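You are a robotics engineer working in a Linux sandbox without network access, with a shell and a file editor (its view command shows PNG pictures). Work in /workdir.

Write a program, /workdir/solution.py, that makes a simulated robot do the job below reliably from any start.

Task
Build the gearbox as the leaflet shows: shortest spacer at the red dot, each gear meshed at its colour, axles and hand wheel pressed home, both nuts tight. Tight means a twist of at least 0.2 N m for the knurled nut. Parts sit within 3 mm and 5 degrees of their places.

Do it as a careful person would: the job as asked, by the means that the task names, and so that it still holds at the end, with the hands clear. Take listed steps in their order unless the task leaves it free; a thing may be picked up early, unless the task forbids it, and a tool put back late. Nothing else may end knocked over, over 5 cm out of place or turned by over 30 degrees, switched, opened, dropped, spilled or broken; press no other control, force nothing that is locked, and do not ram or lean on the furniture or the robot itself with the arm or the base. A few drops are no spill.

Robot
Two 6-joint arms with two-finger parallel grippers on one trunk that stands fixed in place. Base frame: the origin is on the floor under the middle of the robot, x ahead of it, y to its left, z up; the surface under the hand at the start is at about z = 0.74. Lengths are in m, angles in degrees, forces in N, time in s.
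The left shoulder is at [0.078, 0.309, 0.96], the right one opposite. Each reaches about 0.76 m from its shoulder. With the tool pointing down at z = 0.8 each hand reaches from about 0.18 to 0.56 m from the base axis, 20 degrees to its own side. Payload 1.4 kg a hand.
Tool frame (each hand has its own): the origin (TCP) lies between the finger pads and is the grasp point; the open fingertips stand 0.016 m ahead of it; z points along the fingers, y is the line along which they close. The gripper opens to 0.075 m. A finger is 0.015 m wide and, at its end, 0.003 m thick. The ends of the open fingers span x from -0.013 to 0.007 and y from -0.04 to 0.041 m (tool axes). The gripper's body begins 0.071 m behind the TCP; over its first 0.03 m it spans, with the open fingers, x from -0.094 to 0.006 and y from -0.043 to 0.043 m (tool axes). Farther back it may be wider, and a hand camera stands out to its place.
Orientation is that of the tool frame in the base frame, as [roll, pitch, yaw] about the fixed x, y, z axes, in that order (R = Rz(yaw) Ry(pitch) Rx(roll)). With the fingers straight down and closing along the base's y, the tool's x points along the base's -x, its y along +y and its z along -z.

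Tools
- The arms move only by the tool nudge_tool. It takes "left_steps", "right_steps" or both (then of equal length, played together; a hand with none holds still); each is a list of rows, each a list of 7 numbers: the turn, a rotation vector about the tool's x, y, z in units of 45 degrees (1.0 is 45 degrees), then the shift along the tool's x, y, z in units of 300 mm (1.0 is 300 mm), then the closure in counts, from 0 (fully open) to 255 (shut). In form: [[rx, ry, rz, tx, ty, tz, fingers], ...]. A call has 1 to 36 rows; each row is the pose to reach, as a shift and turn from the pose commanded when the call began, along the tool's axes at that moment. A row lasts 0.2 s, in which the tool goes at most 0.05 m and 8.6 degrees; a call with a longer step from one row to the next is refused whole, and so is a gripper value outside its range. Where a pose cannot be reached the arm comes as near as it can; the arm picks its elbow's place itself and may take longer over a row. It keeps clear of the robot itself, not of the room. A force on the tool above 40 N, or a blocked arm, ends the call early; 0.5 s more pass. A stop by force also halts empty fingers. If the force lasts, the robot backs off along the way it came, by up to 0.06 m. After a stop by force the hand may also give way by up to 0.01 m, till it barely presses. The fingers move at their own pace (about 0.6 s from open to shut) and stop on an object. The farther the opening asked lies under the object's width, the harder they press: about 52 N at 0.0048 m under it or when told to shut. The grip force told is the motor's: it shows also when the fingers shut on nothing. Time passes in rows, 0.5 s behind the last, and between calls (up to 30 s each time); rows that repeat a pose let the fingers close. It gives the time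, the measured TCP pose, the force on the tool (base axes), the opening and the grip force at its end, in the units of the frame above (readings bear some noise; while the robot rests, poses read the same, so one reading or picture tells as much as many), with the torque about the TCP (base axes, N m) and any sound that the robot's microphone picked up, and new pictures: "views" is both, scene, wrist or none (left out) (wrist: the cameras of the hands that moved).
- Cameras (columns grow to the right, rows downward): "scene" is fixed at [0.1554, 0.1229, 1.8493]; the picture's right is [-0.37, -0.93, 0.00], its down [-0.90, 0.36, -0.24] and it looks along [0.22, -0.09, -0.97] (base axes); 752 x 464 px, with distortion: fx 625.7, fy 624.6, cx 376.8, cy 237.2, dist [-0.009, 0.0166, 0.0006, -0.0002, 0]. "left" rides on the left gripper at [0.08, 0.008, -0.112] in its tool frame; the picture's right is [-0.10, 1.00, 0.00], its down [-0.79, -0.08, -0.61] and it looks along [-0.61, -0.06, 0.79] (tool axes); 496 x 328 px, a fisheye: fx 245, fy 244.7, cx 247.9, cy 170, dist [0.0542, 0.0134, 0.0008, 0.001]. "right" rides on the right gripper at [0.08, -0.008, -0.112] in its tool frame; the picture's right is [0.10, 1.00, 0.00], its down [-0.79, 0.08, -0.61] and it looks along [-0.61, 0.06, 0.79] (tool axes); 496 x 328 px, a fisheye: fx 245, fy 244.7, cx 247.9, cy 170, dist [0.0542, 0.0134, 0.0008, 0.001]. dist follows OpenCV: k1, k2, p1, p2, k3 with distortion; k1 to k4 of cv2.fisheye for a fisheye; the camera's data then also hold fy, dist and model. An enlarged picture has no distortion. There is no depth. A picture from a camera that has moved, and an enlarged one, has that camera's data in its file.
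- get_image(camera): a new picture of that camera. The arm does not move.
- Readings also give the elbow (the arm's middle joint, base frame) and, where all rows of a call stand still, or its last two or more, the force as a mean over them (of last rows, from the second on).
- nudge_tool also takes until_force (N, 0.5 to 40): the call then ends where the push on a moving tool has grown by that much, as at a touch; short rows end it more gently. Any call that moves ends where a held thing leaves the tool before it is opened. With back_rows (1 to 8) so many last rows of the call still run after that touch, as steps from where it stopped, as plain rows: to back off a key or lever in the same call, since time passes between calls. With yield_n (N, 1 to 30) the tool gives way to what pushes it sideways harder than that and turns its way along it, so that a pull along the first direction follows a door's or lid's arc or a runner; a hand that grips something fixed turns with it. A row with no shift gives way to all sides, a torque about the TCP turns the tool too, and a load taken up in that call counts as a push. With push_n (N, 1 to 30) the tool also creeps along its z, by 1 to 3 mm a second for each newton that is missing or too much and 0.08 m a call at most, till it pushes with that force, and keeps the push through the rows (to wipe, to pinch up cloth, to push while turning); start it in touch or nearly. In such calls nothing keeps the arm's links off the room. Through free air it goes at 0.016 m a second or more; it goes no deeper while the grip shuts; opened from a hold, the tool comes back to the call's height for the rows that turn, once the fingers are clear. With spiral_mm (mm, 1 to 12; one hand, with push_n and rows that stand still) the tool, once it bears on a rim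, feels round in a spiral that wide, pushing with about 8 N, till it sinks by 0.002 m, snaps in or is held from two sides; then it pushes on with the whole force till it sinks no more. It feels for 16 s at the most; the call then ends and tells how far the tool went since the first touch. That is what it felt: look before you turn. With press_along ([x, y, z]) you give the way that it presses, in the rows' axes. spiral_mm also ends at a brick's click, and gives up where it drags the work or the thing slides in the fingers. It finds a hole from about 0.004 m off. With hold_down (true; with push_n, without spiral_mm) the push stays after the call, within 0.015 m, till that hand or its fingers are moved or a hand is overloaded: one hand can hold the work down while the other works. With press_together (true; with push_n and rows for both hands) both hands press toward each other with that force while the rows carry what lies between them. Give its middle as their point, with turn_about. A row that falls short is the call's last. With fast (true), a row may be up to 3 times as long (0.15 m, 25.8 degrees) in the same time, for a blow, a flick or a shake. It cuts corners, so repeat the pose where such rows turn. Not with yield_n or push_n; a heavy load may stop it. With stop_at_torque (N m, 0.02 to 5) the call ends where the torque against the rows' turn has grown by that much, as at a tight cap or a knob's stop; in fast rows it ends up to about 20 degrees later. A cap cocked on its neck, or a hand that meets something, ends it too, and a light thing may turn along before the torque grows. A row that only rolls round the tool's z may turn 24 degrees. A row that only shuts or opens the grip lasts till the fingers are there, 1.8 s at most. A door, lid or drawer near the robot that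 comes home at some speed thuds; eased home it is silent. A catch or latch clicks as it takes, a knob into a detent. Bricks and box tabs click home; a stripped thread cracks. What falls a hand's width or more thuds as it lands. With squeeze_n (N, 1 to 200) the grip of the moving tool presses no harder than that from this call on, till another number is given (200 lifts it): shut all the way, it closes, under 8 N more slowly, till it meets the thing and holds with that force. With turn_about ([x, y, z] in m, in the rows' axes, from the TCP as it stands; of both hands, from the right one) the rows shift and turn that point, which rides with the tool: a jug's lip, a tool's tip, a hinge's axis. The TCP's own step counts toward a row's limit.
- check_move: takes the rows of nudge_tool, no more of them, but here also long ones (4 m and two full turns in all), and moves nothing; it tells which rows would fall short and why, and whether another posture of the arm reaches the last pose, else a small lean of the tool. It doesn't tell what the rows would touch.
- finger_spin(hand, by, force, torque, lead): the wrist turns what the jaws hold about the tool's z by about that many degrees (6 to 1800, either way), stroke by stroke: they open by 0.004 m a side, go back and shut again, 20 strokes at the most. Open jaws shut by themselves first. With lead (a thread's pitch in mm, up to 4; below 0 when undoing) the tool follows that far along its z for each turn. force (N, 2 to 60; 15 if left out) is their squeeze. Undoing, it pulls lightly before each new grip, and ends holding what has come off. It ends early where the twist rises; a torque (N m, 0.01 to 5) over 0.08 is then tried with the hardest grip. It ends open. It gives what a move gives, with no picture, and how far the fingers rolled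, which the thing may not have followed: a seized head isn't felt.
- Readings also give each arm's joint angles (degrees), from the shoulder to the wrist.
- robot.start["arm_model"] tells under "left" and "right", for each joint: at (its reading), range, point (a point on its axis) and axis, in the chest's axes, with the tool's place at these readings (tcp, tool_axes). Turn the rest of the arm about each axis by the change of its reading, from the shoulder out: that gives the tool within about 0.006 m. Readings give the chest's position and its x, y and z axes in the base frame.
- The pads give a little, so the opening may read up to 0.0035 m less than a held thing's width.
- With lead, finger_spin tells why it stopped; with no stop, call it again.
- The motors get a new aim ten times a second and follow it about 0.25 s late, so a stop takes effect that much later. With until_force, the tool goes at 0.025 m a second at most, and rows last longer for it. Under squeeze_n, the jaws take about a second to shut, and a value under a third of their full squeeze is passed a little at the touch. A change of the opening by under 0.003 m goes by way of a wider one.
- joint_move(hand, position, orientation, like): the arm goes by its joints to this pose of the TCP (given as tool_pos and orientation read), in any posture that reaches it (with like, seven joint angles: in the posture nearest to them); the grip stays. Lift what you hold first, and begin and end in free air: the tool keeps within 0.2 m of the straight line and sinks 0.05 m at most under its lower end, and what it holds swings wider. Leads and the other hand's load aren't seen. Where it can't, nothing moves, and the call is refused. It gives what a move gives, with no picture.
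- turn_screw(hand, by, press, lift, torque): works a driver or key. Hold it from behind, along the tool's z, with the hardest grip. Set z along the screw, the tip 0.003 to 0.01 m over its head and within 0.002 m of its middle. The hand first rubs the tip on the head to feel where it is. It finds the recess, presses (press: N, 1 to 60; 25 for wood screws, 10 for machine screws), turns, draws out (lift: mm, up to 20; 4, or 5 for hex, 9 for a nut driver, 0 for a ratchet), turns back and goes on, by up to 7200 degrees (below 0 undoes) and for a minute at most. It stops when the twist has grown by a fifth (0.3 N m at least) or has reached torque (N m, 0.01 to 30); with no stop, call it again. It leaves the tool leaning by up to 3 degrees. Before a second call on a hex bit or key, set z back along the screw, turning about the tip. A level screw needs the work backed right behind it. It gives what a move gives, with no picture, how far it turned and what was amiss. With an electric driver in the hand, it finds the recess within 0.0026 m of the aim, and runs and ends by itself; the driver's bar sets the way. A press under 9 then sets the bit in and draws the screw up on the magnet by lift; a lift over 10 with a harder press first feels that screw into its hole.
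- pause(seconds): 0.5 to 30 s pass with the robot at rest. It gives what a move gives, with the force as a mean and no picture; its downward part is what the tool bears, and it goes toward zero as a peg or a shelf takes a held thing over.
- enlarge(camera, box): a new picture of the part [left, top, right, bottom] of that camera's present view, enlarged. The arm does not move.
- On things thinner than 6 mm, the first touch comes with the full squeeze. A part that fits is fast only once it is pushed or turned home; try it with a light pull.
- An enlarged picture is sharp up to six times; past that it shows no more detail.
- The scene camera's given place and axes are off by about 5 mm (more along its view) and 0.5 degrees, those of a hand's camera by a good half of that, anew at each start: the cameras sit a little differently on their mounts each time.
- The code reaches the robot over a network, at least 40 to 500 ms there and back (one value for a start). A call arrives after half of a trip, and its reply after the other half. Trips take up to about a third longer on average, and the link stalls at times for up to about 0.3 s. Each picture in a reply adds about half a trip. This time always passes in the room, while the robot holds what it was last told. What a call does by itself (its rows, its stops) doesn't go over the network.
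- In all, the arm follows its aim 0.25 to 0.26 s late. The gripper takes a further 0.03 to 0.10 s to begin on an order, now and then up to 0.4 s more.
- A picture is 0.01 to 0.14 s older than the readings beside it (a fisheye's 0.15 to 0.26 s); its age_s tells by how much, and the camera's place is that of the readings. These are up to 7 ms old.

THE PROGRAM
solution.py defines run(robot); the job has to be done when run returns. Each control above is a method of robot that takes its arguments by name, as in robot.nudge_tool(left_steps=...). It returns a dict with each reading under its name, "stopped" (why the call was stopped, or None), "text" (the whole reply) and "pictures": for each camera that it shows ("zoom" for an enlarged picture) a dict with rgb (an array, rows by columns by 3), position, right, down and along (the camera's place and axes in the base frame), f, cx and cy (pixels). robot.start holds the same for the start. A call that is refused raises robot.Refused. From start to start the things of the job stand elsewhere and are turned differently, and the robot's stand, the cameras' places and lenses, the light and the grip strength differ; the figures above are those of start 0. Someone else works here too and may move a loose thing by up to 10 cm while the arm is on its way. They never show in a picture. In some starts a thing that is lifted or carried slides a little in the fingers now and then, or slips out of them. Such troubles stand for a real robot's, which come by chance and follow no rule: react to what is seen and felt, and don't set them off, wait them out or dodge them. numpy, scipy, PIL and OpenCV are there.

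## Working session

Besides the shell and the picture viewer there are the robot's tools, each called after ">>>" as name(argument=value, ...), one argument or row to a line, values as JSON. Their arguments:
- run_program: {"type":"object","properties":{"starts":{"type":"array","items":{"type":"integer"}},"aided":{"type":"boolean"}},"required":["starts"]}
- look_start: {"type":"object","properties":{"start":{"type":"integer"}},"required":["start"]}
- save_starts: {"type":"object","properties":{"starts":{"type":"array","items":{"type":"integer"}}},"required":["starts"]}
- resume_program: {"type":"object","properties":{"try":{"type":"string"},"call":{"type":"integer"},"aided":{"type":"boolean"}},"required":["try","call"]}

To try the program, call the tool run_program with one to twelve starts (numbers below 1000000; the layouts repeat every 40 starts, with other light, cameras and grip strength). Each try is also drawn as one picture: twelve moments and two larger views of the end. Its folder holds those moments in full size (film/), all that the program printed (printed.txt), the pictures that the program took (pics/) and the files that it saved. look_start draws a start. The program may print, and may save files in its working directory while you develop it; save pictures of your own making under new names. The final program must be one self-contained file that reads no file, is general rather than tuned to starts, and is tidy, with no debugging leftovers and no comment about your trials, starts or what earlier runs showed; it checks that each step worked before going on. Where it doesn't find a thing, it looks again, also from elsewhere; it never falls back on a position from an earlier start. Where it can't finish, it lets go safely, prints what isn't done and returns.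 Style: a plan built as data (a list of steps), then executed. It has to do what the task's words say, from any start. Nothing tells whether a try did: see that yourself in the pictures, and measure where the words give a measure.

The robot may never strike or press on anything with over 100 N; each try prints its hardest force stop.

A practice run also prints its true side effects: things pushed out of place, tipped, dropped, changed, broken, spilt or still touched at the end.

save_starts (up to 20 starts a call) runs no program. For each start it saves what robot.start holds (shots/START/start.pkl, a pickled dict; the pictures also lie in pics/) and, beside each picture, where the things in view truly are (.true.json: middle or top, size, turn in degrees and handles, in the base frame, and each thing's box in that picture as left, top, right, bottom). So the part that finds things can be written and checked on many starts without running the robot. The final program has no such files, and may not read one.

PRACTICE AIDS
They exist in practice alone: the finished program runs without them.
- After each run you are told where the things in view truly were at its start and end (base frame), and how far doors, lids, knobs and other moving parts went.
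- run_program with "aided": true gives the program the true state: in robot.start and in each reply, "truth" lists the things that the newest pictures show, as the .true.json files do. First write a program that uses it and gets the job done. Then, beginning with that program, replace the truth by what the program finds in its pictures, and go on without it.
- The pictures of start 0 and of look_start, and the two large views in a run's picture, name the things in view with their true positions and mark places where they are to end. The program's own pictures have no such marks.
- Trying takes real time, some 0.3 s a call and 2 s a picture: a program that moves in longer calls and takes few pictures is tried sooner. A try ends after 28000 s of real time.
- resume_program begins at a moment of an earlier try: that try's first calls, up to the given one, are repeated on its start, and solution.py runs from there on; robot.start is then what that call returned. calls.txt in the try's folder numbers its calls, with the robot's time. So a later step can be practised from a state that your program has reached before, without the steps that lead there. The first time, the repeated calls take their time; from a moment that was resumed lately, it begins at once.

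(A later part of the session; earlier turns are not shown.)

```bash
cd /workdir && ls && ls src dev && wc -l src/*.py
```

```text
dev
locate.pkl
log.txt
mont.py
pics
runs
shots
solution.py
src
start0
state
dev:
__pycache__
build.py
cases.py
ck.py
cl.py
dbg.py
dc.py
drops.py
ed.py
em0.py
em1.py
em2.py
em3.py
em4.py
exm.py
fake.py
fing0.py
ga.py
gb.py
gd.py
geo.py
lib0.py
mkcases.py
mkstate.py
mv.py
nuts.py
picplay.py
pnp.pkl
pnp0.py
rec.py
replay.py
selfc.py
sl.py
slip.py
sm.py
sol.py
sol026.py
sol027.py
sol034.py
st.py
t_base.py
t_ex.py
t_fall.py
t_loc.py
t_look.py
t_plan.py
t_seat.py
t_shape.py
t_size.py
t_stock.py
t_stray.py
taps.py
tl.py
tp.py
trk.py
unused.py
viz.py
x_all.py
x_axle.py
x_close.py
x_drop.py
x_far.py
x_full.py
x_joint.py
x_lib.py
x_probe.py
x_rep.py
x_self.py
x_slip.py
x_sp.py
x_survey.py
x_t.py
x_touch.py

src:
10_base.py
20_arm.py
30_vision.py
40_shapes.py
45_parts.py
50_calib.py
60_bench.py
65_search.py
70_room.py
75_hands.py
77_stray.py
80_mount.py
85_screw.py
90_job.py
   180 src/10_base.py
   260 src/20_arm.py
   268 src/30_vision.py
   183 src/40_shapes.py
    72 src/45_parts.py
    79 src/50_calib.py
   154 src/60_bench.py
   212 src/65_search.py
   284 src/70_room.py
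   156 src/75_hands.py
   163 src/77_stray.py
   289 src/80_mount.py
    89 src/85_screw.py
   236 src/90_job.py
  2625 total
```

```bash
cd /workdir && cat src/10_base.py src/20_arm.py
```

```text
"""Builds the gearbox with two arms, guided by the hand cameras.

The arms are first calibrated against the base plate, then the bench is surveyed, and the steps
of PLAN are carried out one by one, each checked in pictures before the next begins.
Lengths are in mm, angles in radians, and poses are 4 x 4 matrices in the robot's base frame.
"""
import functools
import itertools
import re
from collections import namedtuple

import cv2
import numpy as np
from scipy.optimize import linear_sum_assignment
from scipy.spatial import ConvexHull
from scipy.spatial.transform import Rotation

DEG = np.pi / 180
TABLE = 740.0                   # heights of the bench top and of a tray's floor
TRAY = 744.0
PLATE = 22.0                    # thickness of the base plate
AXLE_X = (-60.45, -20.15, 20.15, 60.45)     # along the plate, from the red dot to the orange one
STUD_X = (-108.0, 108.0)
STUD_TOP = 82.0                 # heights over the plate
AXLE_TOP = 72.0
HUB_TOP = 82.0
THREAD = 6.4                    # how far a nut has to be screwed down, at one mm a turn
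UP = np.array([0.0, 0.0, 1.0])


class Trouble(Exception):
    """A step did not work out as it should."""


# ---------------------------------------------------------------- geometry

def rot(vector):
    return cv2.Rodrigues(np.asarray(vector, float))[0]


def rotvec(matrix):
    return Rotation.from_matrix(matrix[:3, :3]).as_rotvec()


def pose(place=(0, 0, 0), turn=None):
    result = np.eye(4)
    result[:3, 3] = place
    if turn is not None:
        result[:3, :3] = turn
    return result


def upright(x, y, z, yaw=0.0):
    return pose((x, y, z), rot(yaw * UP))


def twist(six):
    """The pose made of a shift (first three numbers) and a rotation vector (last three)."""
    return pose(six[:3], rot(six[3:]))


def untwist(matrix):
    return np.r_[matrix[:3, 3], rotvec(matrix)]


def inv(matrix):
    return pose(-matrix[:3, :3].T @ matrix[:3, 3], matrix[:3, :3].T)


def carry(matrix, points):
    return np.asarray(points, float) @ matrix[:3, :3].T + matrix[:3, 3]


def carry_spread(matrix, covariance):
    """The covariance of a small shift and turn, told in the frame that this pose is given in."""
    turn, lever = np.kron(np.eye(2), matrix[:3, :3]), np.eye(6)
    lever[:3, 3:] = np.cross(np.eye(3), matrix[:3, 3])
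    return lever @ turn @ covariance @ (lever @ turn).T


def raised(matrix, height):
    return pose(height * UP) @ matrix


def turned(matrix, vector, about):
    """The pose turned by a rotation vector about a point, both given in the base frame."""
    return pose(about, rot(vector)) @ pose(-np.asarray(about)) @ matrix


def yaw_of(matrix):
    """The turn about its own z that is left of a pose when it is set upright."""
    return np.arctan2(matrix[1, 0] - matrix[0, 1], matrix[0, 0] + matrix[1, 1])


def spun(matrix, yaw):
    return matrix @ upright(0, 0, 0, yaw - yaw_of(matrix))


def tilt_of(matrix):
    return np.arccos(np.clip(matrix[2, 2], -1, 1))


def wrap(angle, period=2 * np.pi):
    return (angle + period / 2) % period - period / 2


def norm(vectors):
    return np.linalg.norm(vectors, axis=-1)


def unit(vectors):
    return vectors / (norm(vectors)[..., None] + 1e-12)


def radial(angles):
    angles = np.asarray(angles, float)
    return np.stack([np.cos(angles), np.sin(angles), np.zeros_like(angles)], -1)


def span(reach, step):
    count = int(round(reach / step))
    return step * np.arange(-count, count + 1)


def grid(*axes):
    return np.stack(np.meshgrid(*axes, indexing="ij"), -1).reshape(-1, len(axes)).astype(float)


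def square(reach, step):
    return grid(span(reach, step), span(reach, step), (0,))


class Solid:
    """A convex body, for telling what hides or touches what."""

    def __init__(self, corners):
        self.corners = np.asarray(corners, float)
        planes = np.unique(ConvexHull(self.corners).equations.round(6), axis=0)
        self.normals, self.offsets = planes[:, :3], planes[:, 3]

    def skin(self, step):
        """Points all over its surface."""
        points = []
        for face in self.corners[ConvexHull(self.corners).simplices]:
            shares = np.linspace(0, 1, 2 + int(2 * norm(np.ptp(face, axis=0)) / step))
            shares = grid(shares, shares)
            points.append(face[0] + shares[shares.sum(1) < 1.001] @ (face[1:] - face[0]))
        points = np.vstack(points)
        _, some = np.unique(np.round(points / step), axis=0, return_index=True)
        return np.vstack([self.corners, points[some]])

    def holds(self, points):
        return (points @ self.normals.T + self.offsets < 0).all(1)

    def blocks(self, eye, points, beyond=-0.8):
        """Whether the line of sight to each point, lengthened by `beyond`, meets the body."""
        rays = points - eye
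        length = norm(rays)
        rate = (rays / length[:, None]) @ self.normals.T
        cross = -(self.normals @ eye + self.offsets) / np.where(rate == 0, 1e-12, rate)
        enter = np.where(rate < 0, cross, 0).max(1)
        leave = np.where(rate < 0, np.inf, cross).min(1)
        return enter < np.minimum(leave, length + beyond)


def block(xs, ys, zs):
    return Solid(grid(xs, ys, zs))


def walls(x, y, thickness, zs):
    return [block(xs, ys, zs) for side in (-1, 1)
            for xs, ys in (((side * x, side * (x - thickness)), (-y, y)),
                           ((-x, x), (side * y, side * (y - thickness))))]


def drum(radius, low, high, x=0.0):
    ring = radius * radial(np.arange(16) * np.pi / 8)
    return Solid(np.vstack([ring + (x, 0, low), ring + (x, 0, high)]))


# ---------------------------------------------------------------- the arms

# The arm with its upper arm upright and its forearm level, from the foot of the first joint.
JOINT_POINTS = np.array([[0, 0, 0], [20, 0, 40.9], [20, 0, 304.9], [265, 0, 364.9],
                         [265, 0, 290.9], [265, 0, 290.9]])
JOINT_AXES = np.array([[0, 0, 1], [0, 1, 0], [0, 1, 0], [0, 1, 0], [1, 0, 0], [0, 0, 1]], float)
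JOINT_RANGE = DEG * np.array([[-120, 120], [-60, 118], [-48, 85], [-178, -2], [-88, 88],
                              [-118, 118]])
TOOL_DOWN = np.diag([-1.0, 1.0, -1.0])
TOOL_AT_ZERO = pose((221, 0, 124.6), TOOL_DOWN)
LINK_MASS = np.array([0.1, 1.2, 0.9, 0.45, 0.35, 0.7])
LINK_MIDDLE = np.array([[20, 0, 41], [20, 0, 173], [142, 0, 335], [285, 0, 328], [265, 0, 256],
                        [265, 0, 225]])
FULL_OPEN = 75.0
FINGERTIP = 14.5                # how far the fingers stand ahead of the tool's origin

# What an arm's readings leave out, each with its usual value and its spread: joint offsets, sag
# for each N m, the camera's shift and turn on its mount, and the shift and turn of the whole arm.
ERROR_MEAN = np.r_[np.zeros(6), DEG * np.array([0.045, 0.06, 0.45, 1.1]), np.zeros(9),
                   DEG * np.array([0, -0.8, 0])]
ERROR_SPREAD = np.r_[DEG * np.array([0.7, 1, 1, 4, 4, 4]), DEG * np.array([0.02, 0.06, 0.2, 0.5]),
                     [3, 3, 3], [0.3 * DEG] * 3, [12, 12, 8], DEG * np.array([0.2, 0.5, 0.1])]
JOINT_ERROR, SAG_ERROR = slice(0, 6), slice(6, 10)
MOUNT_ERROR, ARM_ERROR = slice(10, 16), slice(16, 22)
RESTING = np.diag([1.3] * 3 + [0.4 * DEG] * 3) ** 2     # how a tool comes to rest off its command


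def link_poses(angles, foot):
    """How each link is moved from where it lies with all joints at zero."""
    links, link = [], pose(foot)
    for angle, point, axis in zip(angles, JOINT_POINTS, JOINT_AXES):
        turn = rot(angle * axis)
        link = link @ pose(point - turn @ point, turn)
        links.append(link)
    return np.array(links)


def forward(angles, foot):
    return link_poses(angles, foot)[-1] @ TOOL_AT_ZERO


def inverse(tool, foot):
    """The joint angles for a tool pose; out of reach, the elbow comes out straight."""
    wrist = carry(tool, (-44, 0, -166.3)) - foot
    swing = np.arctan2(wrist[1], wrist[0])
    local = rot(-swing * UP) @ tool[:3, :3] @ TOOL_DOWN
    pitch = np.arctan2(local[0, 2], local[2, 2])
    out = np.hypot(wrist[0], wrist[1]) + 74 * np.sin(pitch) - 20
    high = wrist[2] + 74 * np.cos(pitch) - 40.9
    upper, fore = 264.0, np.hypot(245, 60)
    bend = np.arccos(np.clip((out ** 2 + high ** 2 - upper ** 2 - fore ** 2) / (2 * upper * fore),
                             -1, 1))
    shoulder = np.arctan2(out, high) - np.arctan2(fore * np.sin(bend), upper + fore * np.cos(bend))
    elbow = bend - np.arctan2(245, 60)
    return np.array([swing, shoulder, elbow, pitch - shoulder - elbow,
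                     -np.arcsin(np.clip(local[1, 2], -1, 1)), np.arctan2(local[1, 0], local[1, 1])])


def joint_room(angles):
    return np.minimum(angles - JOINT_RANGE[:, 0], JOINT_RANGE[:, 1] - angles).min()


def gravity_torques(links):
    """What each joint bears of the arm's own weight, in N m."""
    turns, places = links[:, :3, :3], links[:, :3, 3]
    middles, points, axes = (np.einsum("nij,nj->ni", turns, v)
                             for v in (LINK_MIDDLE, JOINT_POINTS, JOINT_AXES))
    lever = np.cumsum((LINK_MASS[:, None] * (middles + places))[::-1], 0)[::-1] \
        - np.cumsum(LINK_MASS[::-1])[::-1, None] * (points + places)
    return 9.81e-3 * (lever[:, 0] * axes[:, 1] - lever[:, 1] * axes[:, 0])


def true_tool(read, foot, error):
    """Where the tool really is when it is read at this pose."""
    angles = inverse(read, foot)
    links = link_poses(angles, foot)
    bent = angles + error[JOINT_ERROR] + np.r_[0, error[SAG_ERROR], 0] * gravity_torques(links)
    last_link = pose(foot) @ twist(error[ARM_ERROR]) @ link_poses(bent, np.zeros(3))[-1]
    return last_link @ inv(links[-1]) @ read


def tool_turn(yaw, lean=0.0):
    """Fingers down, the camera facing toward `yaw`, the fingertips leant that way by `lean`."""
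    return rot(yaw * UP) @ TOOL_DOWN @ rot((0, -lean, 0))


def finger(side, *levels):
    """A piece of a finger, from (z, back edge, inner face, outer face) at each level."""
    return Solid([(x, side * y, z) for z, back, inner, outer in levels
                  for x in (back, 5.7) for y in (inner, outer)])


FINGER_LEVELS = ((FINGERTIP, -5.3, 0, 2.8), (-14.5, -31.3, 0.3, 8), (-44, -60, 2, 21),
                 (-50, -94, 0, 25), (-68, -94, 0, 28))
FINGERS = {side: [finger(side, *FINGER_LEVELS[i:i + 2]) for i in range(4)] for side in (-1, 1)}
HAND_BODY = [block((-94, 7), (-52, 52), (-62, -86)), drum(31, -200, -86, x=-44),
             block((-90, -44), (-20, 20), (-115, -86))]
CAMERA_STALK = block((-15, 94), (-21, 21), (-126, -98))
WRIST_MOTOR = block((235, 365), (-35, 35), (258, 400))
HAND_CORNERS = np.vstack([solid.corners for solid in HAND_BODY + [CAMERA_STALK]])
DECK_FRONT, DECK_TOP = 166.0, 866.0     # the robot's body, on which the arms stand
SHOULDER_RADIUS = 90.0                  # how far a hand has to keep from its arm's first axis


def hand_solids(tool, width):
    solids = [(tool, solid) for solid in HAND_BODY]
    for side, pieces in FINGERS.items():
        at = tool @ pose((0, side * width / 2, 0))
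        solids += [(at, piece) for piece in pieces]
    return solids


class Hand:
    """One arm with its gripper and camera. Its poses are true ones unless named `read`."""

    def __init__(self, robot, name):
        self.robot, self.name = robot, name
        model, start = robot.start["arm_model"][name], robot.start
        self.side = np.sign(model["point"][0][1])
        chest = 1000 * np.round(start["chest position"], 3)
        self.foot = chest + 1000 * np.array(model["point"][0])
        self.lens = start["pictures"][name]
        self.error = ERROR_MEAN.copy()
        self.white = np.ones(3)         # the colour in which its camera shows white
        self.heard = ""
        self.note(start)
        self.read = pose(chest + 1000 * np.array(model["tcp"]),
                         rot(rotvec(np.array(model["tool_axes"]).T)))
        self.read_mount = inv(self.read) @ camera_pose(self.lens)
        self.aim = self.read            # the pose last commanded, as it would be read
        self.doubt = np.zeros((6, 6))   # its covariance: after a stop it is only roughly known
        self.opening = FULL_OPEN        # the opening last commanded
        self.holds = None               # the part in the fingers, and its pose in the tool's frame
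        self.grip = None
        self.baulked = []               # poses that have proved to be of no use

    def call(self, control, **arguments):
        try:
            return getattr(self.robot, control)(**arguments)
        except self.robot.Refused as refusal:
            raise Trouble(f"the robot refused a call ({refusal})") from refusal

    def note(self, reply):
        self.reply = reply
        self.heard += " ".join(line for line in reply["text"].splitlines() if "heard" in line)
        self.read = pose(1000 * np.array(reply[self.name + "_tool_pos"]), Rotation.from_euler(
            "xyz", reply[self.name + "_orientation"], degrees=True).as_matrix())
        self.width = 1000 * reply[self.name + "_grip_width"]
        self.force = np.array(reply.get(self.name + "_mean force", reply[self.name + "_ft_force"]))
        return reply

    @property
    def tool(self):
        return true_tool(self.read, self.foot, self.error)

    @property
    def mount(self):
        return self.read_mount @ twist(self.error[MOUNT_ERROR])

    def reading_for(self, tool):
        read = tool
        for _ in range(4):
            read = read @ inv(true_tool(read, self.foot, self.error)) @ tool
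        return read

    def angles_for(self, tool):
        """Close to the joint angles that would be read with the tool at this pose."""
        mounted = inv(pose(self.foot) @ twist(self.error[ARM_ERROR])) @ tool
        sag = np.r_[0, self.error[SAG_ERROR], 0] * (0, 10, 5, 0.3, 0, 0)
        return inverse(mounted, np.zeros(3)) - self.error[JOINT_ERROR] - sag

    def room(self, tool):
        """How far the nearest joint stays from its end; none if the hand would meet the body."""
        angles = self.angles_for(tool)
        corners = carry(forward(angles, self.foot), HAND_CORNERS)
        clear = ((corners[:, 0] > DECK_FRONT) | (corners[:, 2] > DECK_TOP)) \
            & (norm(corners[:, :2] - self.foot[:2]) > SHOULDER_RADIUS)
        return joint_room(angles) if clear.all() else 0.0

    def dislike(self, tool):
        """How like this pose is to those that have proved to be of no use, up to 1 for each."""
        near = [inv(other) @ tool for other in self.baulked if norm((other - tool)[:3, 3]) < 30]
        return sum(ramp(norm(rotvec(way)), 30 * DEG, 0) for way in near)

    def reaches(self, tools, opening):
        """Asks the robot whether it stays well clear of itself with the tool at these poses."""
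        out = radial(self.bearing(tools[0][:3, 3]))
        free = pose(self.foot + 330 * out + 40 * UP, tool_turn(self.bearing(tools[0][:3, 3])))
        aims = [free] + [self.reading_for(pose(-5 * radial(self.bearing(tool[:3, 3]))) @ tool)
                         for tool in tools]
        verdict = self.call("check_move", **self.rows(aims, opening))["text"]
        short = re.findall(r"\d+", verdict.partition("fall short")[2].partition("(")[0])
        failed = [tool for row, tool in enumerate(tools, 2) if str(row) in short]
        self.baulked += failed
        return not failed

    def bearing(self, point):
        return np.arctan2(point[1] - self.foot[1], point[0] - self.foot[0])

    def rows(self, aims, opening):
        """Commanded poses, in the form in which the robot takes them."""
        closure = 255 * (1 - opening / FULL_OPEN)
        steps = [untwist(inv(self.aim) @ aim) for aim in aims]
        rows = [np.r_[s[3:] / (45 * DEG), s[:3] / 300, closure].tolist() for s in steps]
        return {self.name + "_steps": rows}

    def send(self, aims, opening=None, **options):
        """Plays commanded poses, one to a row. Gives why the arm was stopped, or None."""
        if opening is not None:
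            self.opening = float(np.clip(opening, 0, FULL_OPEN))
        for first in range(0, len(aims), 36):
            chunk = aims[first:first + 36]
            reply = self.note(self.call("nudge_tool", **self.rows(chunk, self.opening), **options))
            self.aim, self.doubt = chunk[-1], carry_spread(inv(chunk[-1]) @ self.aim, self.doubt)
            if reply["stopped"] or "out of reach" in reply["text"]:
                self.aim, self.doubt = self.read, 9 * RESTING
            if reply["stopped"] and self.holds and "left the tool" in reply["stopped"]:
                raise Trouble(f"the {self.holds.name} slipped out of the fingers")
            if reply["stopped"]:
                return reply["stopped"]
        return None

    def move(self, *tools, step=25.0, opening=None, **options):
        """Goes in straight lines through these poses, by `step` mm to a row at the most."""
        aims, last = [], self.aim
        for tool in tools:
            way = untwist(inv(last) @ self.reading_for(tool))
            count = 1 + int(max(norm(way[:3]) / step, norm(way[3:]) / min(7 * DEG, step * DEG)))
            aims += [last @ twist(way * (i + 1) / count) for i in range(count)]
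            last = aims[-1]
        return self.send(aims + aims[-1:] * (step > 5), opening, **options)

    def take_aim(self):
        """In free air, corrects what is known of the commanded pose by where the tool rests."""
        miss = untwist(inv(self.aim) @ self.read)
        if norm(miss[:3]) > 7:
            self.doubt = self.doubt + 9 * RESTING
        gain = self.doubt @ np.linalg.inv(self.doubt + RESTING)
        self.aim, self.doubt = self.aim @ twist(gain @ miss), self.doubt - gain @ self.doubt

    def fingers(self, opening, **options):
        self.send([self.aim], opening, **options)

    def look(self, points=None, margin=4.0):
        """A picture: the whole view, or enlarged round these points of the base frame."""
        if points is None:
            data = self.call("get_image", camera=self.name)["pictures"][self.name]
        else:
            pixels = lens_pixels(self.lens, carry(inv(self.tool @ self.mount), points))
            size = np.array(self.lens["rgb"].shape[1::-1])
            half = np.minimum(np.maximum(np.ptp(pixels, axis=0) / 2 + margin, 42), size / 2)
            middle = np.clip((pixels.min(0) + pixels.max(0)) / 2, half, size - half)
            box = [int(round(v)) for v in np.r_[middle - half, middle + half]]
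            data = self.call("enlarge", camera=self.name, box=box)["pictures"]["zoom"]
        self.read = camera_pose(data) @ inv(self.read_mount)
        if self.holds:
            self.holds.pose = self.tool @ self.grip
        return Picture(data, self)
```

```bash
cd /workdir && cat src/70_room.py src/75_hands.py
```

```text
# ---------------------------------------------------------------- keeping clear

FINGER_SKIN = np.vstack([solid.skin(step) for solid, step in zip(FINGERS[1], (2.5, 4, 5, 6))])
BODY_SKIN = np.vstack([solid.skin(6) for solid in HAND_BODY + [CAMERA_STALK]])
MOTOR_SKIN = WRIST_MOTOR.skin(20)
LIMB_RADIUS = 42.0
MARGINS = (1, 2, 4, 7, 12)


def hand_skin(tool, *widths):
    """Points all over the hand, with its fingers opened to each of these widths."""
    fingers = [(FINGER_SKIN + (0, width / 2, 0)) * (1, side, 1)
               for width in widths for side in (-1, 1)]
    return carry(tool, np.vstack(fingers + [BODY_SKIN]))


def arm_skin(hand, tool):
    """Points on the wrist's motor and on the undersides of the upper arm and the forearm."""
    foot = pose(hand.foot) @ twist(hand.error[ARM_ERROR])
    links = foot @ link_poses(hand.angles_for(tool), np.zeros(3))
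    points = [carry(links[3], MOTOR_SKIN)]
    for i in (1, 2):
        line = carry(links[i], np.linspace(JOINT_POINTS[i], JOINT_POINTS[i + 1], 24))
        points += [line + LIMB_RADIUS * (np.sin(a) * links[i][:3, 1] - np.cos(a) * UP)
                   for a in span(1.2, 0.3)]
    return np.vstack(points)


class Relief:
    """How high things stand on each square millimetre of the bench, widened by each margin."""

    CORNER, SIZE = np.array([140, -700]), np.array([760, 1450])

    def __init__(self, solids, least=TABLE):
        heights = np.zeros(self.SIZE, np.float32)
        for corners in sorted((carry(at, solid.corners) for at, solid in solids),
                              key=lambda corners: corners[:, 2].max()):
            cv2.fillConvexPoly(heights, cv2.convexHull(self.cells(corners)[:, ::-1]),
                               corners[:, 2].max())
        self.heights = np.zeros((*self.SIZE, len(MARGINS)), np.float32)
        for i, margin in enumerate(MARGINS):
            disc = cv2.getStructuringElement(cv2.MORPH_ELLIPSE, (2 * margin + 1,) * 2)
            self.heights[..., i] = cv2.dilate(np.maximum(heights, least), disc)

    def cells(self, points):
        return np.clip(np.round(points[:, :2] - self.CORNER), 0, self.SIZE - 1).astype(np.int32)

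    def margin(self, points, low=None):
        """The widest margin by which the points stay clear, or 0. Points near the height `low`
        need it only to the sides."""
        share = 1 if low is None else ramp(points[:, 2:], low + 8, low + 40)
        heights = self.heights[tuple(self.cells(points).T)]
        clear = points[:, 2:] - share * np.array(MARGINS) > heights
        return max(clear.all(0) * MARGINS)


def clearance(hand, relief, width):
    """A function that gives the margin of the arm and its load for a pose of the tool."""
    load = np.zeros((0, 3)) if hand.holds is None else carry(
        hand.grip, np.vstack([solid.skin(4) for solid in hand.holds.shape.solids]))
    return lambda tool: relief.margin(
        np.vstack([hand_skin(tool, width), arm_skin(hand, tool), carry(tool, load)]))


def drawn_in(hand, tool, reach):
    """The pose, brought within `reach` of the arm's first axis."""
    out = (tool[:3, 3] - hand.foot) * (1, 1, 0)
    return pose(min(0, reach - norm(out)) * unit(out)) @ tool


def paths(hand, goal):
    """Ways from over the tool to over the goal: ever higher, then with the arm drawn in."""
    start = hand.tool
    heights = np.arange(min(start[2, 3], goal[2, 3]), 1060, 8)
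    for reach, height in itertools.product((None, 480, 400, 320), heights):
        ends = [in_reach(hand, raised(end, max(0, height - end[2, 3]))) for end in (start, goal)]
        stops = [ends[0], *(drawn_in(hand, end, reach) for end in ends if reach), ends[1]]
        yield stops[:1] + [tool for leg in zip(stops, stops[1:]) for tool in joint_path(hand, *leg)]


def travel(hand, goal, bench, **options):
    """Lifts the hand over all that is loose, swings it over to the goal, and lowers it there."""
    margin = clearance(hand, Relief(bench.solids(hand.holds), TABLE + PLATE + STUD_TOP),
                       max(hand.width, options.get("opening", 0)))
    for least in MARGINS[::-2]:
        for path in paths(hand, goal):
            if all(margin(tool) >= least for tool in path):
                if hand.move(*path, goal, **options):
                    raise Trouble("the arm met something on its way")
                return hand.take_aim()
    raise Trouble("there is no free way for the arm")


def in_reach(hand, tool):
    """The pose, with the tool leant outward by as much as the arm needs to reach it."""
    for lean in np.arange(0, 30, 2) * DEG:
        leant = turned(tool, lean * np.cross(radial(hand.bearing(tool[:3, 3])), UP), tool[:3, 3])
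        if hand.room(leant) > 1.5 * DEG:
            return leant
    return tool


# ---------------------------------------------------------------- choosing a grip

PAD = np.array([-1.0, 0.0, 9.0])        # the point of the tool that a held part's axis runs through
GAP = 4.5                               # between a part and each open finger
LEANS = np.arange(0, 66, 5) * DEG
FALLEN_LEANS = np.arange(-55, 66, 5) * DEG
LYING_LEANS = np.arange(-55, 115, 5) * DEG
FALLEN_HIGHS = (0, 2.5, 5)
ALL_YAWS = np.arange(0, 360, 10) * DEG
DETOUR = 3.0                            # the cost of setting a part down on its way
MARGIN_COST = dict(zip((0,) + MARGINS, (np.inf, 6, 2.5, 0.8, 0.25, 0)))


def holding_pose(kind, at, yaw, lean):
    """Where the tool holds a part; the yaw and the lean count as if the part stood upright."""
    turn = tool_turn(0, lean)
    below = -((FINGERS[1][0].corners - PAD) @ turn[2]).min()
    return spun(at, yaw) @ kind.frame @ pose((kind.tips + below) * UP - turn @ PAD, turn)


def pose_cost(hand, kind, tool, rise, relief, gap=GAP):
    """The higher, the nearer the hand comes to other things and its joints to their ends."""
    room = min(hand.room(tool), hand.room(raised(tool, rise)))
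    if room < 3 * DEG:
        return np.inf
    skin = np.vstack([hand_skin(tool, kind.width, kind.width + 2 * gap), arm_skin(hand, tool)])
    return MARGIN_COST[relief.margin(skin, skin[:, 2].min())] + ramp(room, 15 * DEG, 0) \
        + 0.1 * hand.angles_for(tool)[5] ** 2 + 5 * hand.dislike(tool)


def grip_yaws(part, at):
    """The ways the tool may face to hold the part at this pose."""
    if part.shape is BRIDGE:
        return yaw_of(at) + np.array([0, np.pi])
    if PINION_TEETH in getattr(part.shape, "teeth", ()):
        return yaw_of(at) + np.arange(15, 360, 30) * DEG
    return ALL_YAWS


def best_hold(hand, part, at, yaws, lean, rise, relief, gap=GAP):
    """The cost and the yaw of the best way to hold the part at this pose and lift it by `rise`."""
    kind = part.kind
    return min((pose_cost(hand, kind, holding_pose(kind, at, yaw, lean), rise, relief, gap), yaw)
               for yaw in yaws)


# How a part is carried: the tool's lean and its yaws at both ends, how far over its end place the
# part is let go, and how much higher than usual it is held.
Route = namedtuple("Route", "cost hand part lean pick_yaw place_yaw drop high")
NO_ROUTE = Route(np.inf, *[None] * 7)


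def cheapest(routes):
    return min(routes, key=lambda route: route.cost, default=NO_ROUTE)


def pick_routes(hands, part, at, relief, highs=(0,), leans=LEANS):
    """The ways to take up the part at this pose."""
    liked = 20 * DEG * (part.shape is AXLE) - tilt_of(at) / 2
    yaws = grip_yaws(part, at)
    choices = yaws[:, None] if part.shape is BRIDGE else [yaws]
    for hand, lean, high, some in itertools.product(hands, leans, highs, choices):
        cost, yaw = best_hold(hand, part, raised(at, high), some, lean, 30, relief)
        cost += abs(lean - liked) / (25 * DEG) + min(high / 6, 1)
        if cost < np.inf:
            yield Route(cost, hand, part, lean, yaw, None, 0, high)


def place_route(route, at, rise, relief, drops=(0,)):
    """The route, completed by the best way to lower its part to this pose from `rise` over it."""
    part, yaws, routes = route.part, ALL_YAWS, []
    held = raised(at, route.high * np.cos(tilt_of(at) - tilt_of(part.rest)))
    if part.shape is BRIDGE:
        yaws = [yaw_of(at) + np.pi * round((route.pick_yaw - yaw_of(part.rest)) / np.pi)]
    for drop in drops:
        cost, yaw = best_hold(route.hand, part, raised(held, drop), yaws, route.lean, rise - drop,
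                              relief, 2.5)
        routes.append(route._replace(cost=route.cost + cost + drop / 12, place_yaw=yaw, drop=drop))
    return cheapest(routes)


def mount_route(route, step, bench, relief):
    """Where the fingers find no room, a plain tube may be let slide down the rest of its rod.
    A long part is not mounted from a grip in which the camera sees it end on."""
    if route.part.shape.is_long and -48 * DEG < route.lean < -18 * DEG:
        return NO_ROUTE
    is_tube = step.action == "slide" and isinstance(route.part.shape, Round)
    seat, rise = bench.base @ upright(step.x, 0, step.level), step.entry + 10 - step.level
    return place_route(route, seat, rise, relief, (0, 8, 16, 24, 32) if is_tube else (0,))


def lying(part, spot, yaw):
    """A part on its side. One that was upside down leans toward its foot, to topple onto it."""
    turn = rot((112 if part.is_overturned else 90) * DEG * radial(yaw))
    at = spot @ pose(turn=turn) @ pose(-part.shape.middle)
    return raised(at, spot[2, 3] - carry(at, part.shape.corners)[:, 2].min())


# A plan leads a part to its seat, or to a pose on the bench from which it can be taken up better.
Plan = namedtuple("Plan", "cost route spot")
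NO_PLAN = Plan(np.inf, NO_ROUTE, None)


def plan_upright(hands, part, step, bench):
    """The best way to the part's seat, straight or by way of a free spot where it is stood."""
    relief = Relief(bench.solids(part))
    ways = {}
    if part.fallen:
        ways = dict(leans=FALLEN_LEANS, highs=(0, 4, 8) if part.shape is BRIDGE else FALLEN_HIGHS)
    picks = list(pick_routes(hands, part, part.pose, relief, **ways))

    def onward(routes):
        return cheapest(mount_route(route, step, bench, relief) for route in routes)
    direct = onward(picks)
    plans = [Plan(direct.cost, direct, None)]
    if direct.cost > DETOUR + 2 and part.shape not in (AXLE, BRIDGE):
        if not part.fallen:
            at_top = part.shape.height - part.kind.tips - 5
            picks += pick_routes(hands, part, part.pose, relief, [at_top])
        picks.sort(key=lambda route: route.cost)
        for spot in bench.free_spots(part)[:12]:
            first = cheapest(place_route(route, spot, 30, relief) for route in picks[:6])
            if first.cost < np.inf and len(plans) < 4:
                second = onward(pick_routes(hands, part, spot, relief))
                plans.append(Plan(first.cost + DETOUR + second.cost, first, spot))
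    return cheapest(plans)


def end_for_end(shape):
    return pose(2 * shape.middle, TOOL_DOWN)


def plan_lying(hands, part, step, bench):
    """The best way to lay a part on its side so that the next grip can stand it up."""
    relief, plans = Relief(bench.solids(part)), [NO_PLAN]
    picks = list(pick_routes(hands, part, part.pose, relief, FALLEN_HIGHS, LYING_LEANS))
    picks = [min(picks, key=lambda route: route.cost + way * route.lean)
             for way in (-12, 0, 12) if picks]
    for spot, yaw in itertools.product(bench.free_spots(part)[:48:4], ALL_YAWS[::3]):
        at = lying(part, spot, yaw)
        first = cheapest(place_route(route, at, 30, relief, (0, 6)) for route in picks)
        if first.cost < np.inf:
            laid = Part(part.name, at @ end_for_end(part.shape) if part.is_overturned else at)
            seconds = pick_routes(hands, laid, laid.pose, relief, [5],
                                  np.array([-50, 55] if part.shape is AXLE else [-45]) * DEG)
            if part.shape is AXLE:
                seconds = (mount_route(route, step, bench, relief) for route in seconds)
            plans.append(Plan(first.cost + 2 * DETOUR + cheapest(seconds).cost, first, at))
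    return cheapest(plans)


def ways_to_take(part):
    """Planners, each with a kind of grip; the usual one first."""
    shape, usual = part.shape, (OVERTURNED if part.is_overturned else KINDS)[part.name]
    if not part.is_overturned:
        yield plan_upright, usual
    if shape is BRIDGE:
        for along in (15, -15, 30, -30):
            yield plan_upright, usual._replace(frame=pose((along, 0, 0)))
    elif part.is_overturned or tilt_of(part.pose) > 30 * DEG:
        yield plan_lying, usual
        endwise = Kind(shape, 1, shape.height, 0, pose(shape.middle, rot((np.pi / 2, 0, 0))))
        for tips in (38, 50, 72) if shape is AXLE else (-5, -1):
            yield plan_lying, (usual if shape is AXLE else endwise)._replace(tips=tips)


def best_plan(hands, part, step, bench):
    """The cheapest plan. The part is left with that plan's kind of grip, and a lying tube with
    that end for its top which the plan turns up."""
    ends, options = [(part.pose, part.rest)], []
    if tilt_of(part.pose) > 50 * DEG and part.name not in OVERTURNED:
        ends.append((part.pose @ end_for_end(part.shape), part.rest @ end_for_end(part.shape)))
    for rank, (planner, part.kind) in enumerate(list(ways_to_take(part))):
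        for part.pose, part.rest in ends:
            plan = planner(hands, part, step, bench)
            options.append((plan.cost + rank / 2, plan, part.kind, part.pose, part.rest))
        cost, plan, part.kind, part.pose, part.rest = min(options, key=lambda option: option[0])
        if cost < (4 if part.shape is BRIDGE else 4 * DETOUR):
            break
    return plan


# ---------------------------------------------------------------- measuring from near by

LEVEL = np.eye(3)[:2]


def both_ways(shape, at):
    """The pose, and for the bridge, whose outline is alike at both ends, also its reverse."""
    return [at, at @ upright(0, 0, 0, np.pi)] if shape is BRIDGE else [at]


def refine(pictures, shape, at, start, spread, solids, rounds=((1.2, 0.8), (0.5, 0.35, 0.35))):
    """Fits ever more finely; a gear's teeth are found anew for each round."""
    for reaches in rounds:
        if isinstance(shape, Gear):
            start = shape.phased(pictures[0], start, solids)
            at = at @ upright(0, 0, 0, yaw_of(inv(at) @ start))
        found = fit(pictures, shape, at, spread, reaches, solids, start, trust=0.2)
        start = found.pose
    return found


def locate(picture, shape, at, ways, spread, solids):
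    """Fits a shape that may lie off this pose by as much as each of the vectors, either way."""
    step = max(0.5, norm(ways).max() / 25)
    shifts = grid(*[span(reach, step) for reach in norm(ways)]) @ unit(np.array(ways))
    slack = 3 if isinstance(shape, Gear) else step + 0.1
    scores = shift_scores([picture], shape, at, shifts, slack, solids) \
        - 0.005 * norm(shifts / spread[:3]) ** 2
    fits = []
    for good_enough in [0.88] * 2 + [0.6] * 6:
        shift = shifts[scores.argmax()]
        scores[norm(shifts - shift) < 2] = -1
        fits.append(refine([picture], shape, at, pose(shift) @ at, spread, solids))
        if best_fit(fits).support > good_enough:
            break
    return best_fit(fits)


def viewpoint(hand, tool, points, bench):
    """A pose near this one from which the points and enough of the base plate's edges show."""
    solids, edges = bench.solids(hand.holds, *BASE.solids), BASE.fixed_edges
    margin = clearance(hand, Relief(bench.solids(hand.holds)), hand.width)
    sights = np.vstack([points, carry(bench.base, edges.points)])
    kinds = np.array([abs(edges.outward[:, 0]), edges.outward[:, 1], -edges.outward[:, 1]]) > 0.7
    ways = np.array([tool[:3, 1], np.cross(tool[:3, 1], UP), UP])
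    best, load = (-np.inf, tool), hand.holds.shape.solids if hand.holds else []
    for shift in sorted(grid(span(120, 10), (0, -25, 25, -60), (0, 40)), key=norm):
        place, cost = pose(shift @ ways) @ tool, ramp(norm(shift * (1, 2, 3)), 90, 220)
        if 3 - cost < best[0] + 0.05 or hand.room(place) < 2 * DEG:
            continue
        camera = place @ hand.mount
        pixels = lens_pixels(hand.lens, carry(inv(camera), sights))
        own = [(place @ hand.grip, solid) for solid in load] + hand_solids(place, hand.width)
        seen = ((pixels > (60, 25)) & (pixels < (436, 300))).all(1) \
            & ~hidden(camera[:3, 3], sights, solids + own)
        enough = ramp((kinds & seen[len(points):]).sum(1), 0, 16).mean()
        merit = (1 + 2 * seen[:len(points)].mean()) * enough - cost - 2 * hand.dislike(place)
        if merit > best[0] + 0.05 and margin(place) >= min(margin(tool), 7):
            best = merit, place
    return best[1]


def see_base(hand, bench):
    """Finds the base plate within some millimetres of where it was seen last."""
    picture, solids = hand.look(carry(bench.base, BASE_FACE)), bench.solids(*BASE.solids)
    level = upright(*bench.base[:2, 3], TABLE + PLATE, yaw_of(bench.base))

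    def fit_from(start):
        return best_fit(fit([picture], shape, level, (5, 5, 1, 0.3 * DEG, 0.3 * DEG, 3 * DEG),
                            (4, 2.5, 1.5, 0.8, 0.5), solids, start) for shape in BASE_LOOKS)
    found, shifts = fit_from(level), square(15, 1.5)
    if found.support < 0.8:
        starts = [best_shift([picture], BASE, level @ upright(0, 0, 0, yaw), shifts, 2, solids)[0]
                  for yaw in span(4.5, 1.5) * DEG]
        found = best_fit([found] + [each for each in map(fit_from, starts) if each.support > 0.85])
    if found.support < 0.5:
        hand.baulked.append(hand.tool)
        raise Trouble("the base plate is not to be seen where it was")
    bench.move_base(found.pose)


def follow_base(hand, bench):
    """Corrects the base plate's place by what little shows of it, after a short move of the arm."""
    picture, solids = hand.look(carry(bench.base, BASE_FACE)), bench.solids(*BASE.solids)
    found = best_fit(fit([picture], shape, bench.base, (1.2, 1.2, 0.5) + (0.1 * DEG,) * 3,
                         (2.5, 1.5, 0.8, 0.5), solids) for shape in BASE_LOOKS)
    if found.support > 0.7:
        bench.move_base(found.pose)


def see_loose(hand, part, bench, reach):
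    """Finds a loose part within `reach` of where it was seen last."""
    picture = hand.look(carry(part.pose, part.shape.corners), 6 + 1.5 * reach)
    at, tilt = raised(part.pose, part.rest[2, 3] - part.pose[2, 3]), 0.02 if part.fallen else 0.004
    spread = np.r_[norm(at[:3, :3].T * (reach, reach, 1)), tilt, tilt, 0.1 * (part.shape is BRIDGE)]
    found = best_fit(locate(picture, part.shape, start, np.diag([reach, reach, 2]), spread,
                            bench.solids(part)) for start in both_ways(part.shape, at))
    if found.support < 0.4:
        raise Trouble(f"the {part.name} is not where it was")
    part.pose = found.pose


def see_grip(hand, bench):
    """Finds how the part sits in the fingers."""
    part = hand.holds
    picture = hand.look(carry(hand.tool @ hand.grip, part.shape.corners), 16)
    spread = (2, 2, 3, 0.02, 0.02, 0.02 * (part.shape is BRIDGE))
    across, fits = picture.tool[:3, 1], []
    ways = [12 * UP, 2 * across, 4 * np.sin(tilt_of(part.rest)) * np.cross(across, UP)]
    for tilt in np.array([0, -3, 3, -6, 6, -10, 10]) * DEG:
        at = turned(part.pose, tilt * across, carry(picture.tool, PAD))
        found = locate(picture, part.shape, at, ways, spread, bench.solids(part))
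        fits.append(found._replace(support=found.support - 0.7 * abs(tilt)))
        if found.support > 0.75:
            break
    found = best_fit(fits)
    if found.support < 0.4:
        raise Trouble(f"the {part.name} has slid in the fingers")
    hand.grip, part.pose = inv(picture.tool) @ found.pose, found.pose


def see_rod_top(hand, rod, part, bench):
    """How far the rod in which a mounted part ends stands off its place, as far as that shows."""
    top = rod.height * UP
    at = part.pose @ pose(part.shape.height * UP - top)
    picture = hand.look(carry(at, top + square(rod.radius, rod.radius)))
    found = locate(picture, rod, at, 3 * LEVEL, (1.5, 1.5, 0.4, 0.01, 0.01, 0), bench.solids(part))
    return (carry(found.pose, top) - carry(at, top)) * (1, 1, 0) * (found.support > 0.55)


def see_seated(hand, step, bench):
    """Finds how high over its seat a mounted part stands, and how it is turned."""
    part, fits = bench.mounted(step), []
    top = part.shape.corners[::3] * (0.6, 0.6, 0) + (part.shape.height + 1) * UP
    for turn in np.array([0, 30, -60]) * DEG:
        near = raised(turned(hand.tool, turn * UP, hand.tool[:3, 3]), 25 * (turn > 0))
        near = in_reach(hand, near)
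        if turn and hand.room(near) <= 0:
            continue
        hand.move(viewpoint(hand, near, carry(part.pose, top), bench))
        see_base(hand, bench)
        picture = hand.look(carry(part.pose, part.shape.corners), 20)
        fits.append(locate(picture, part.shape, part.pose, [14 * UP, 2 * picture.tool[:3, 1]],
                           (1, 1, 9, 0.015, 0.015, 0), bench.solids(part)))
        if fits[-1].support > 0.55:
            break
    found = best_fit(fits)
    if found.support < 0.4:
        if found.support < 0.2:
            part.seat, part.fallen = None, True
        raise Trouble(f"the {part.name} is not to be seen at its seat")
    seat = inv(bench.base) @ found.pose
    bench.seat(part, upright(step.x, 0, seat[2, 3], yaw_of(seat)))
    return seat[2, 3] - step.level
```

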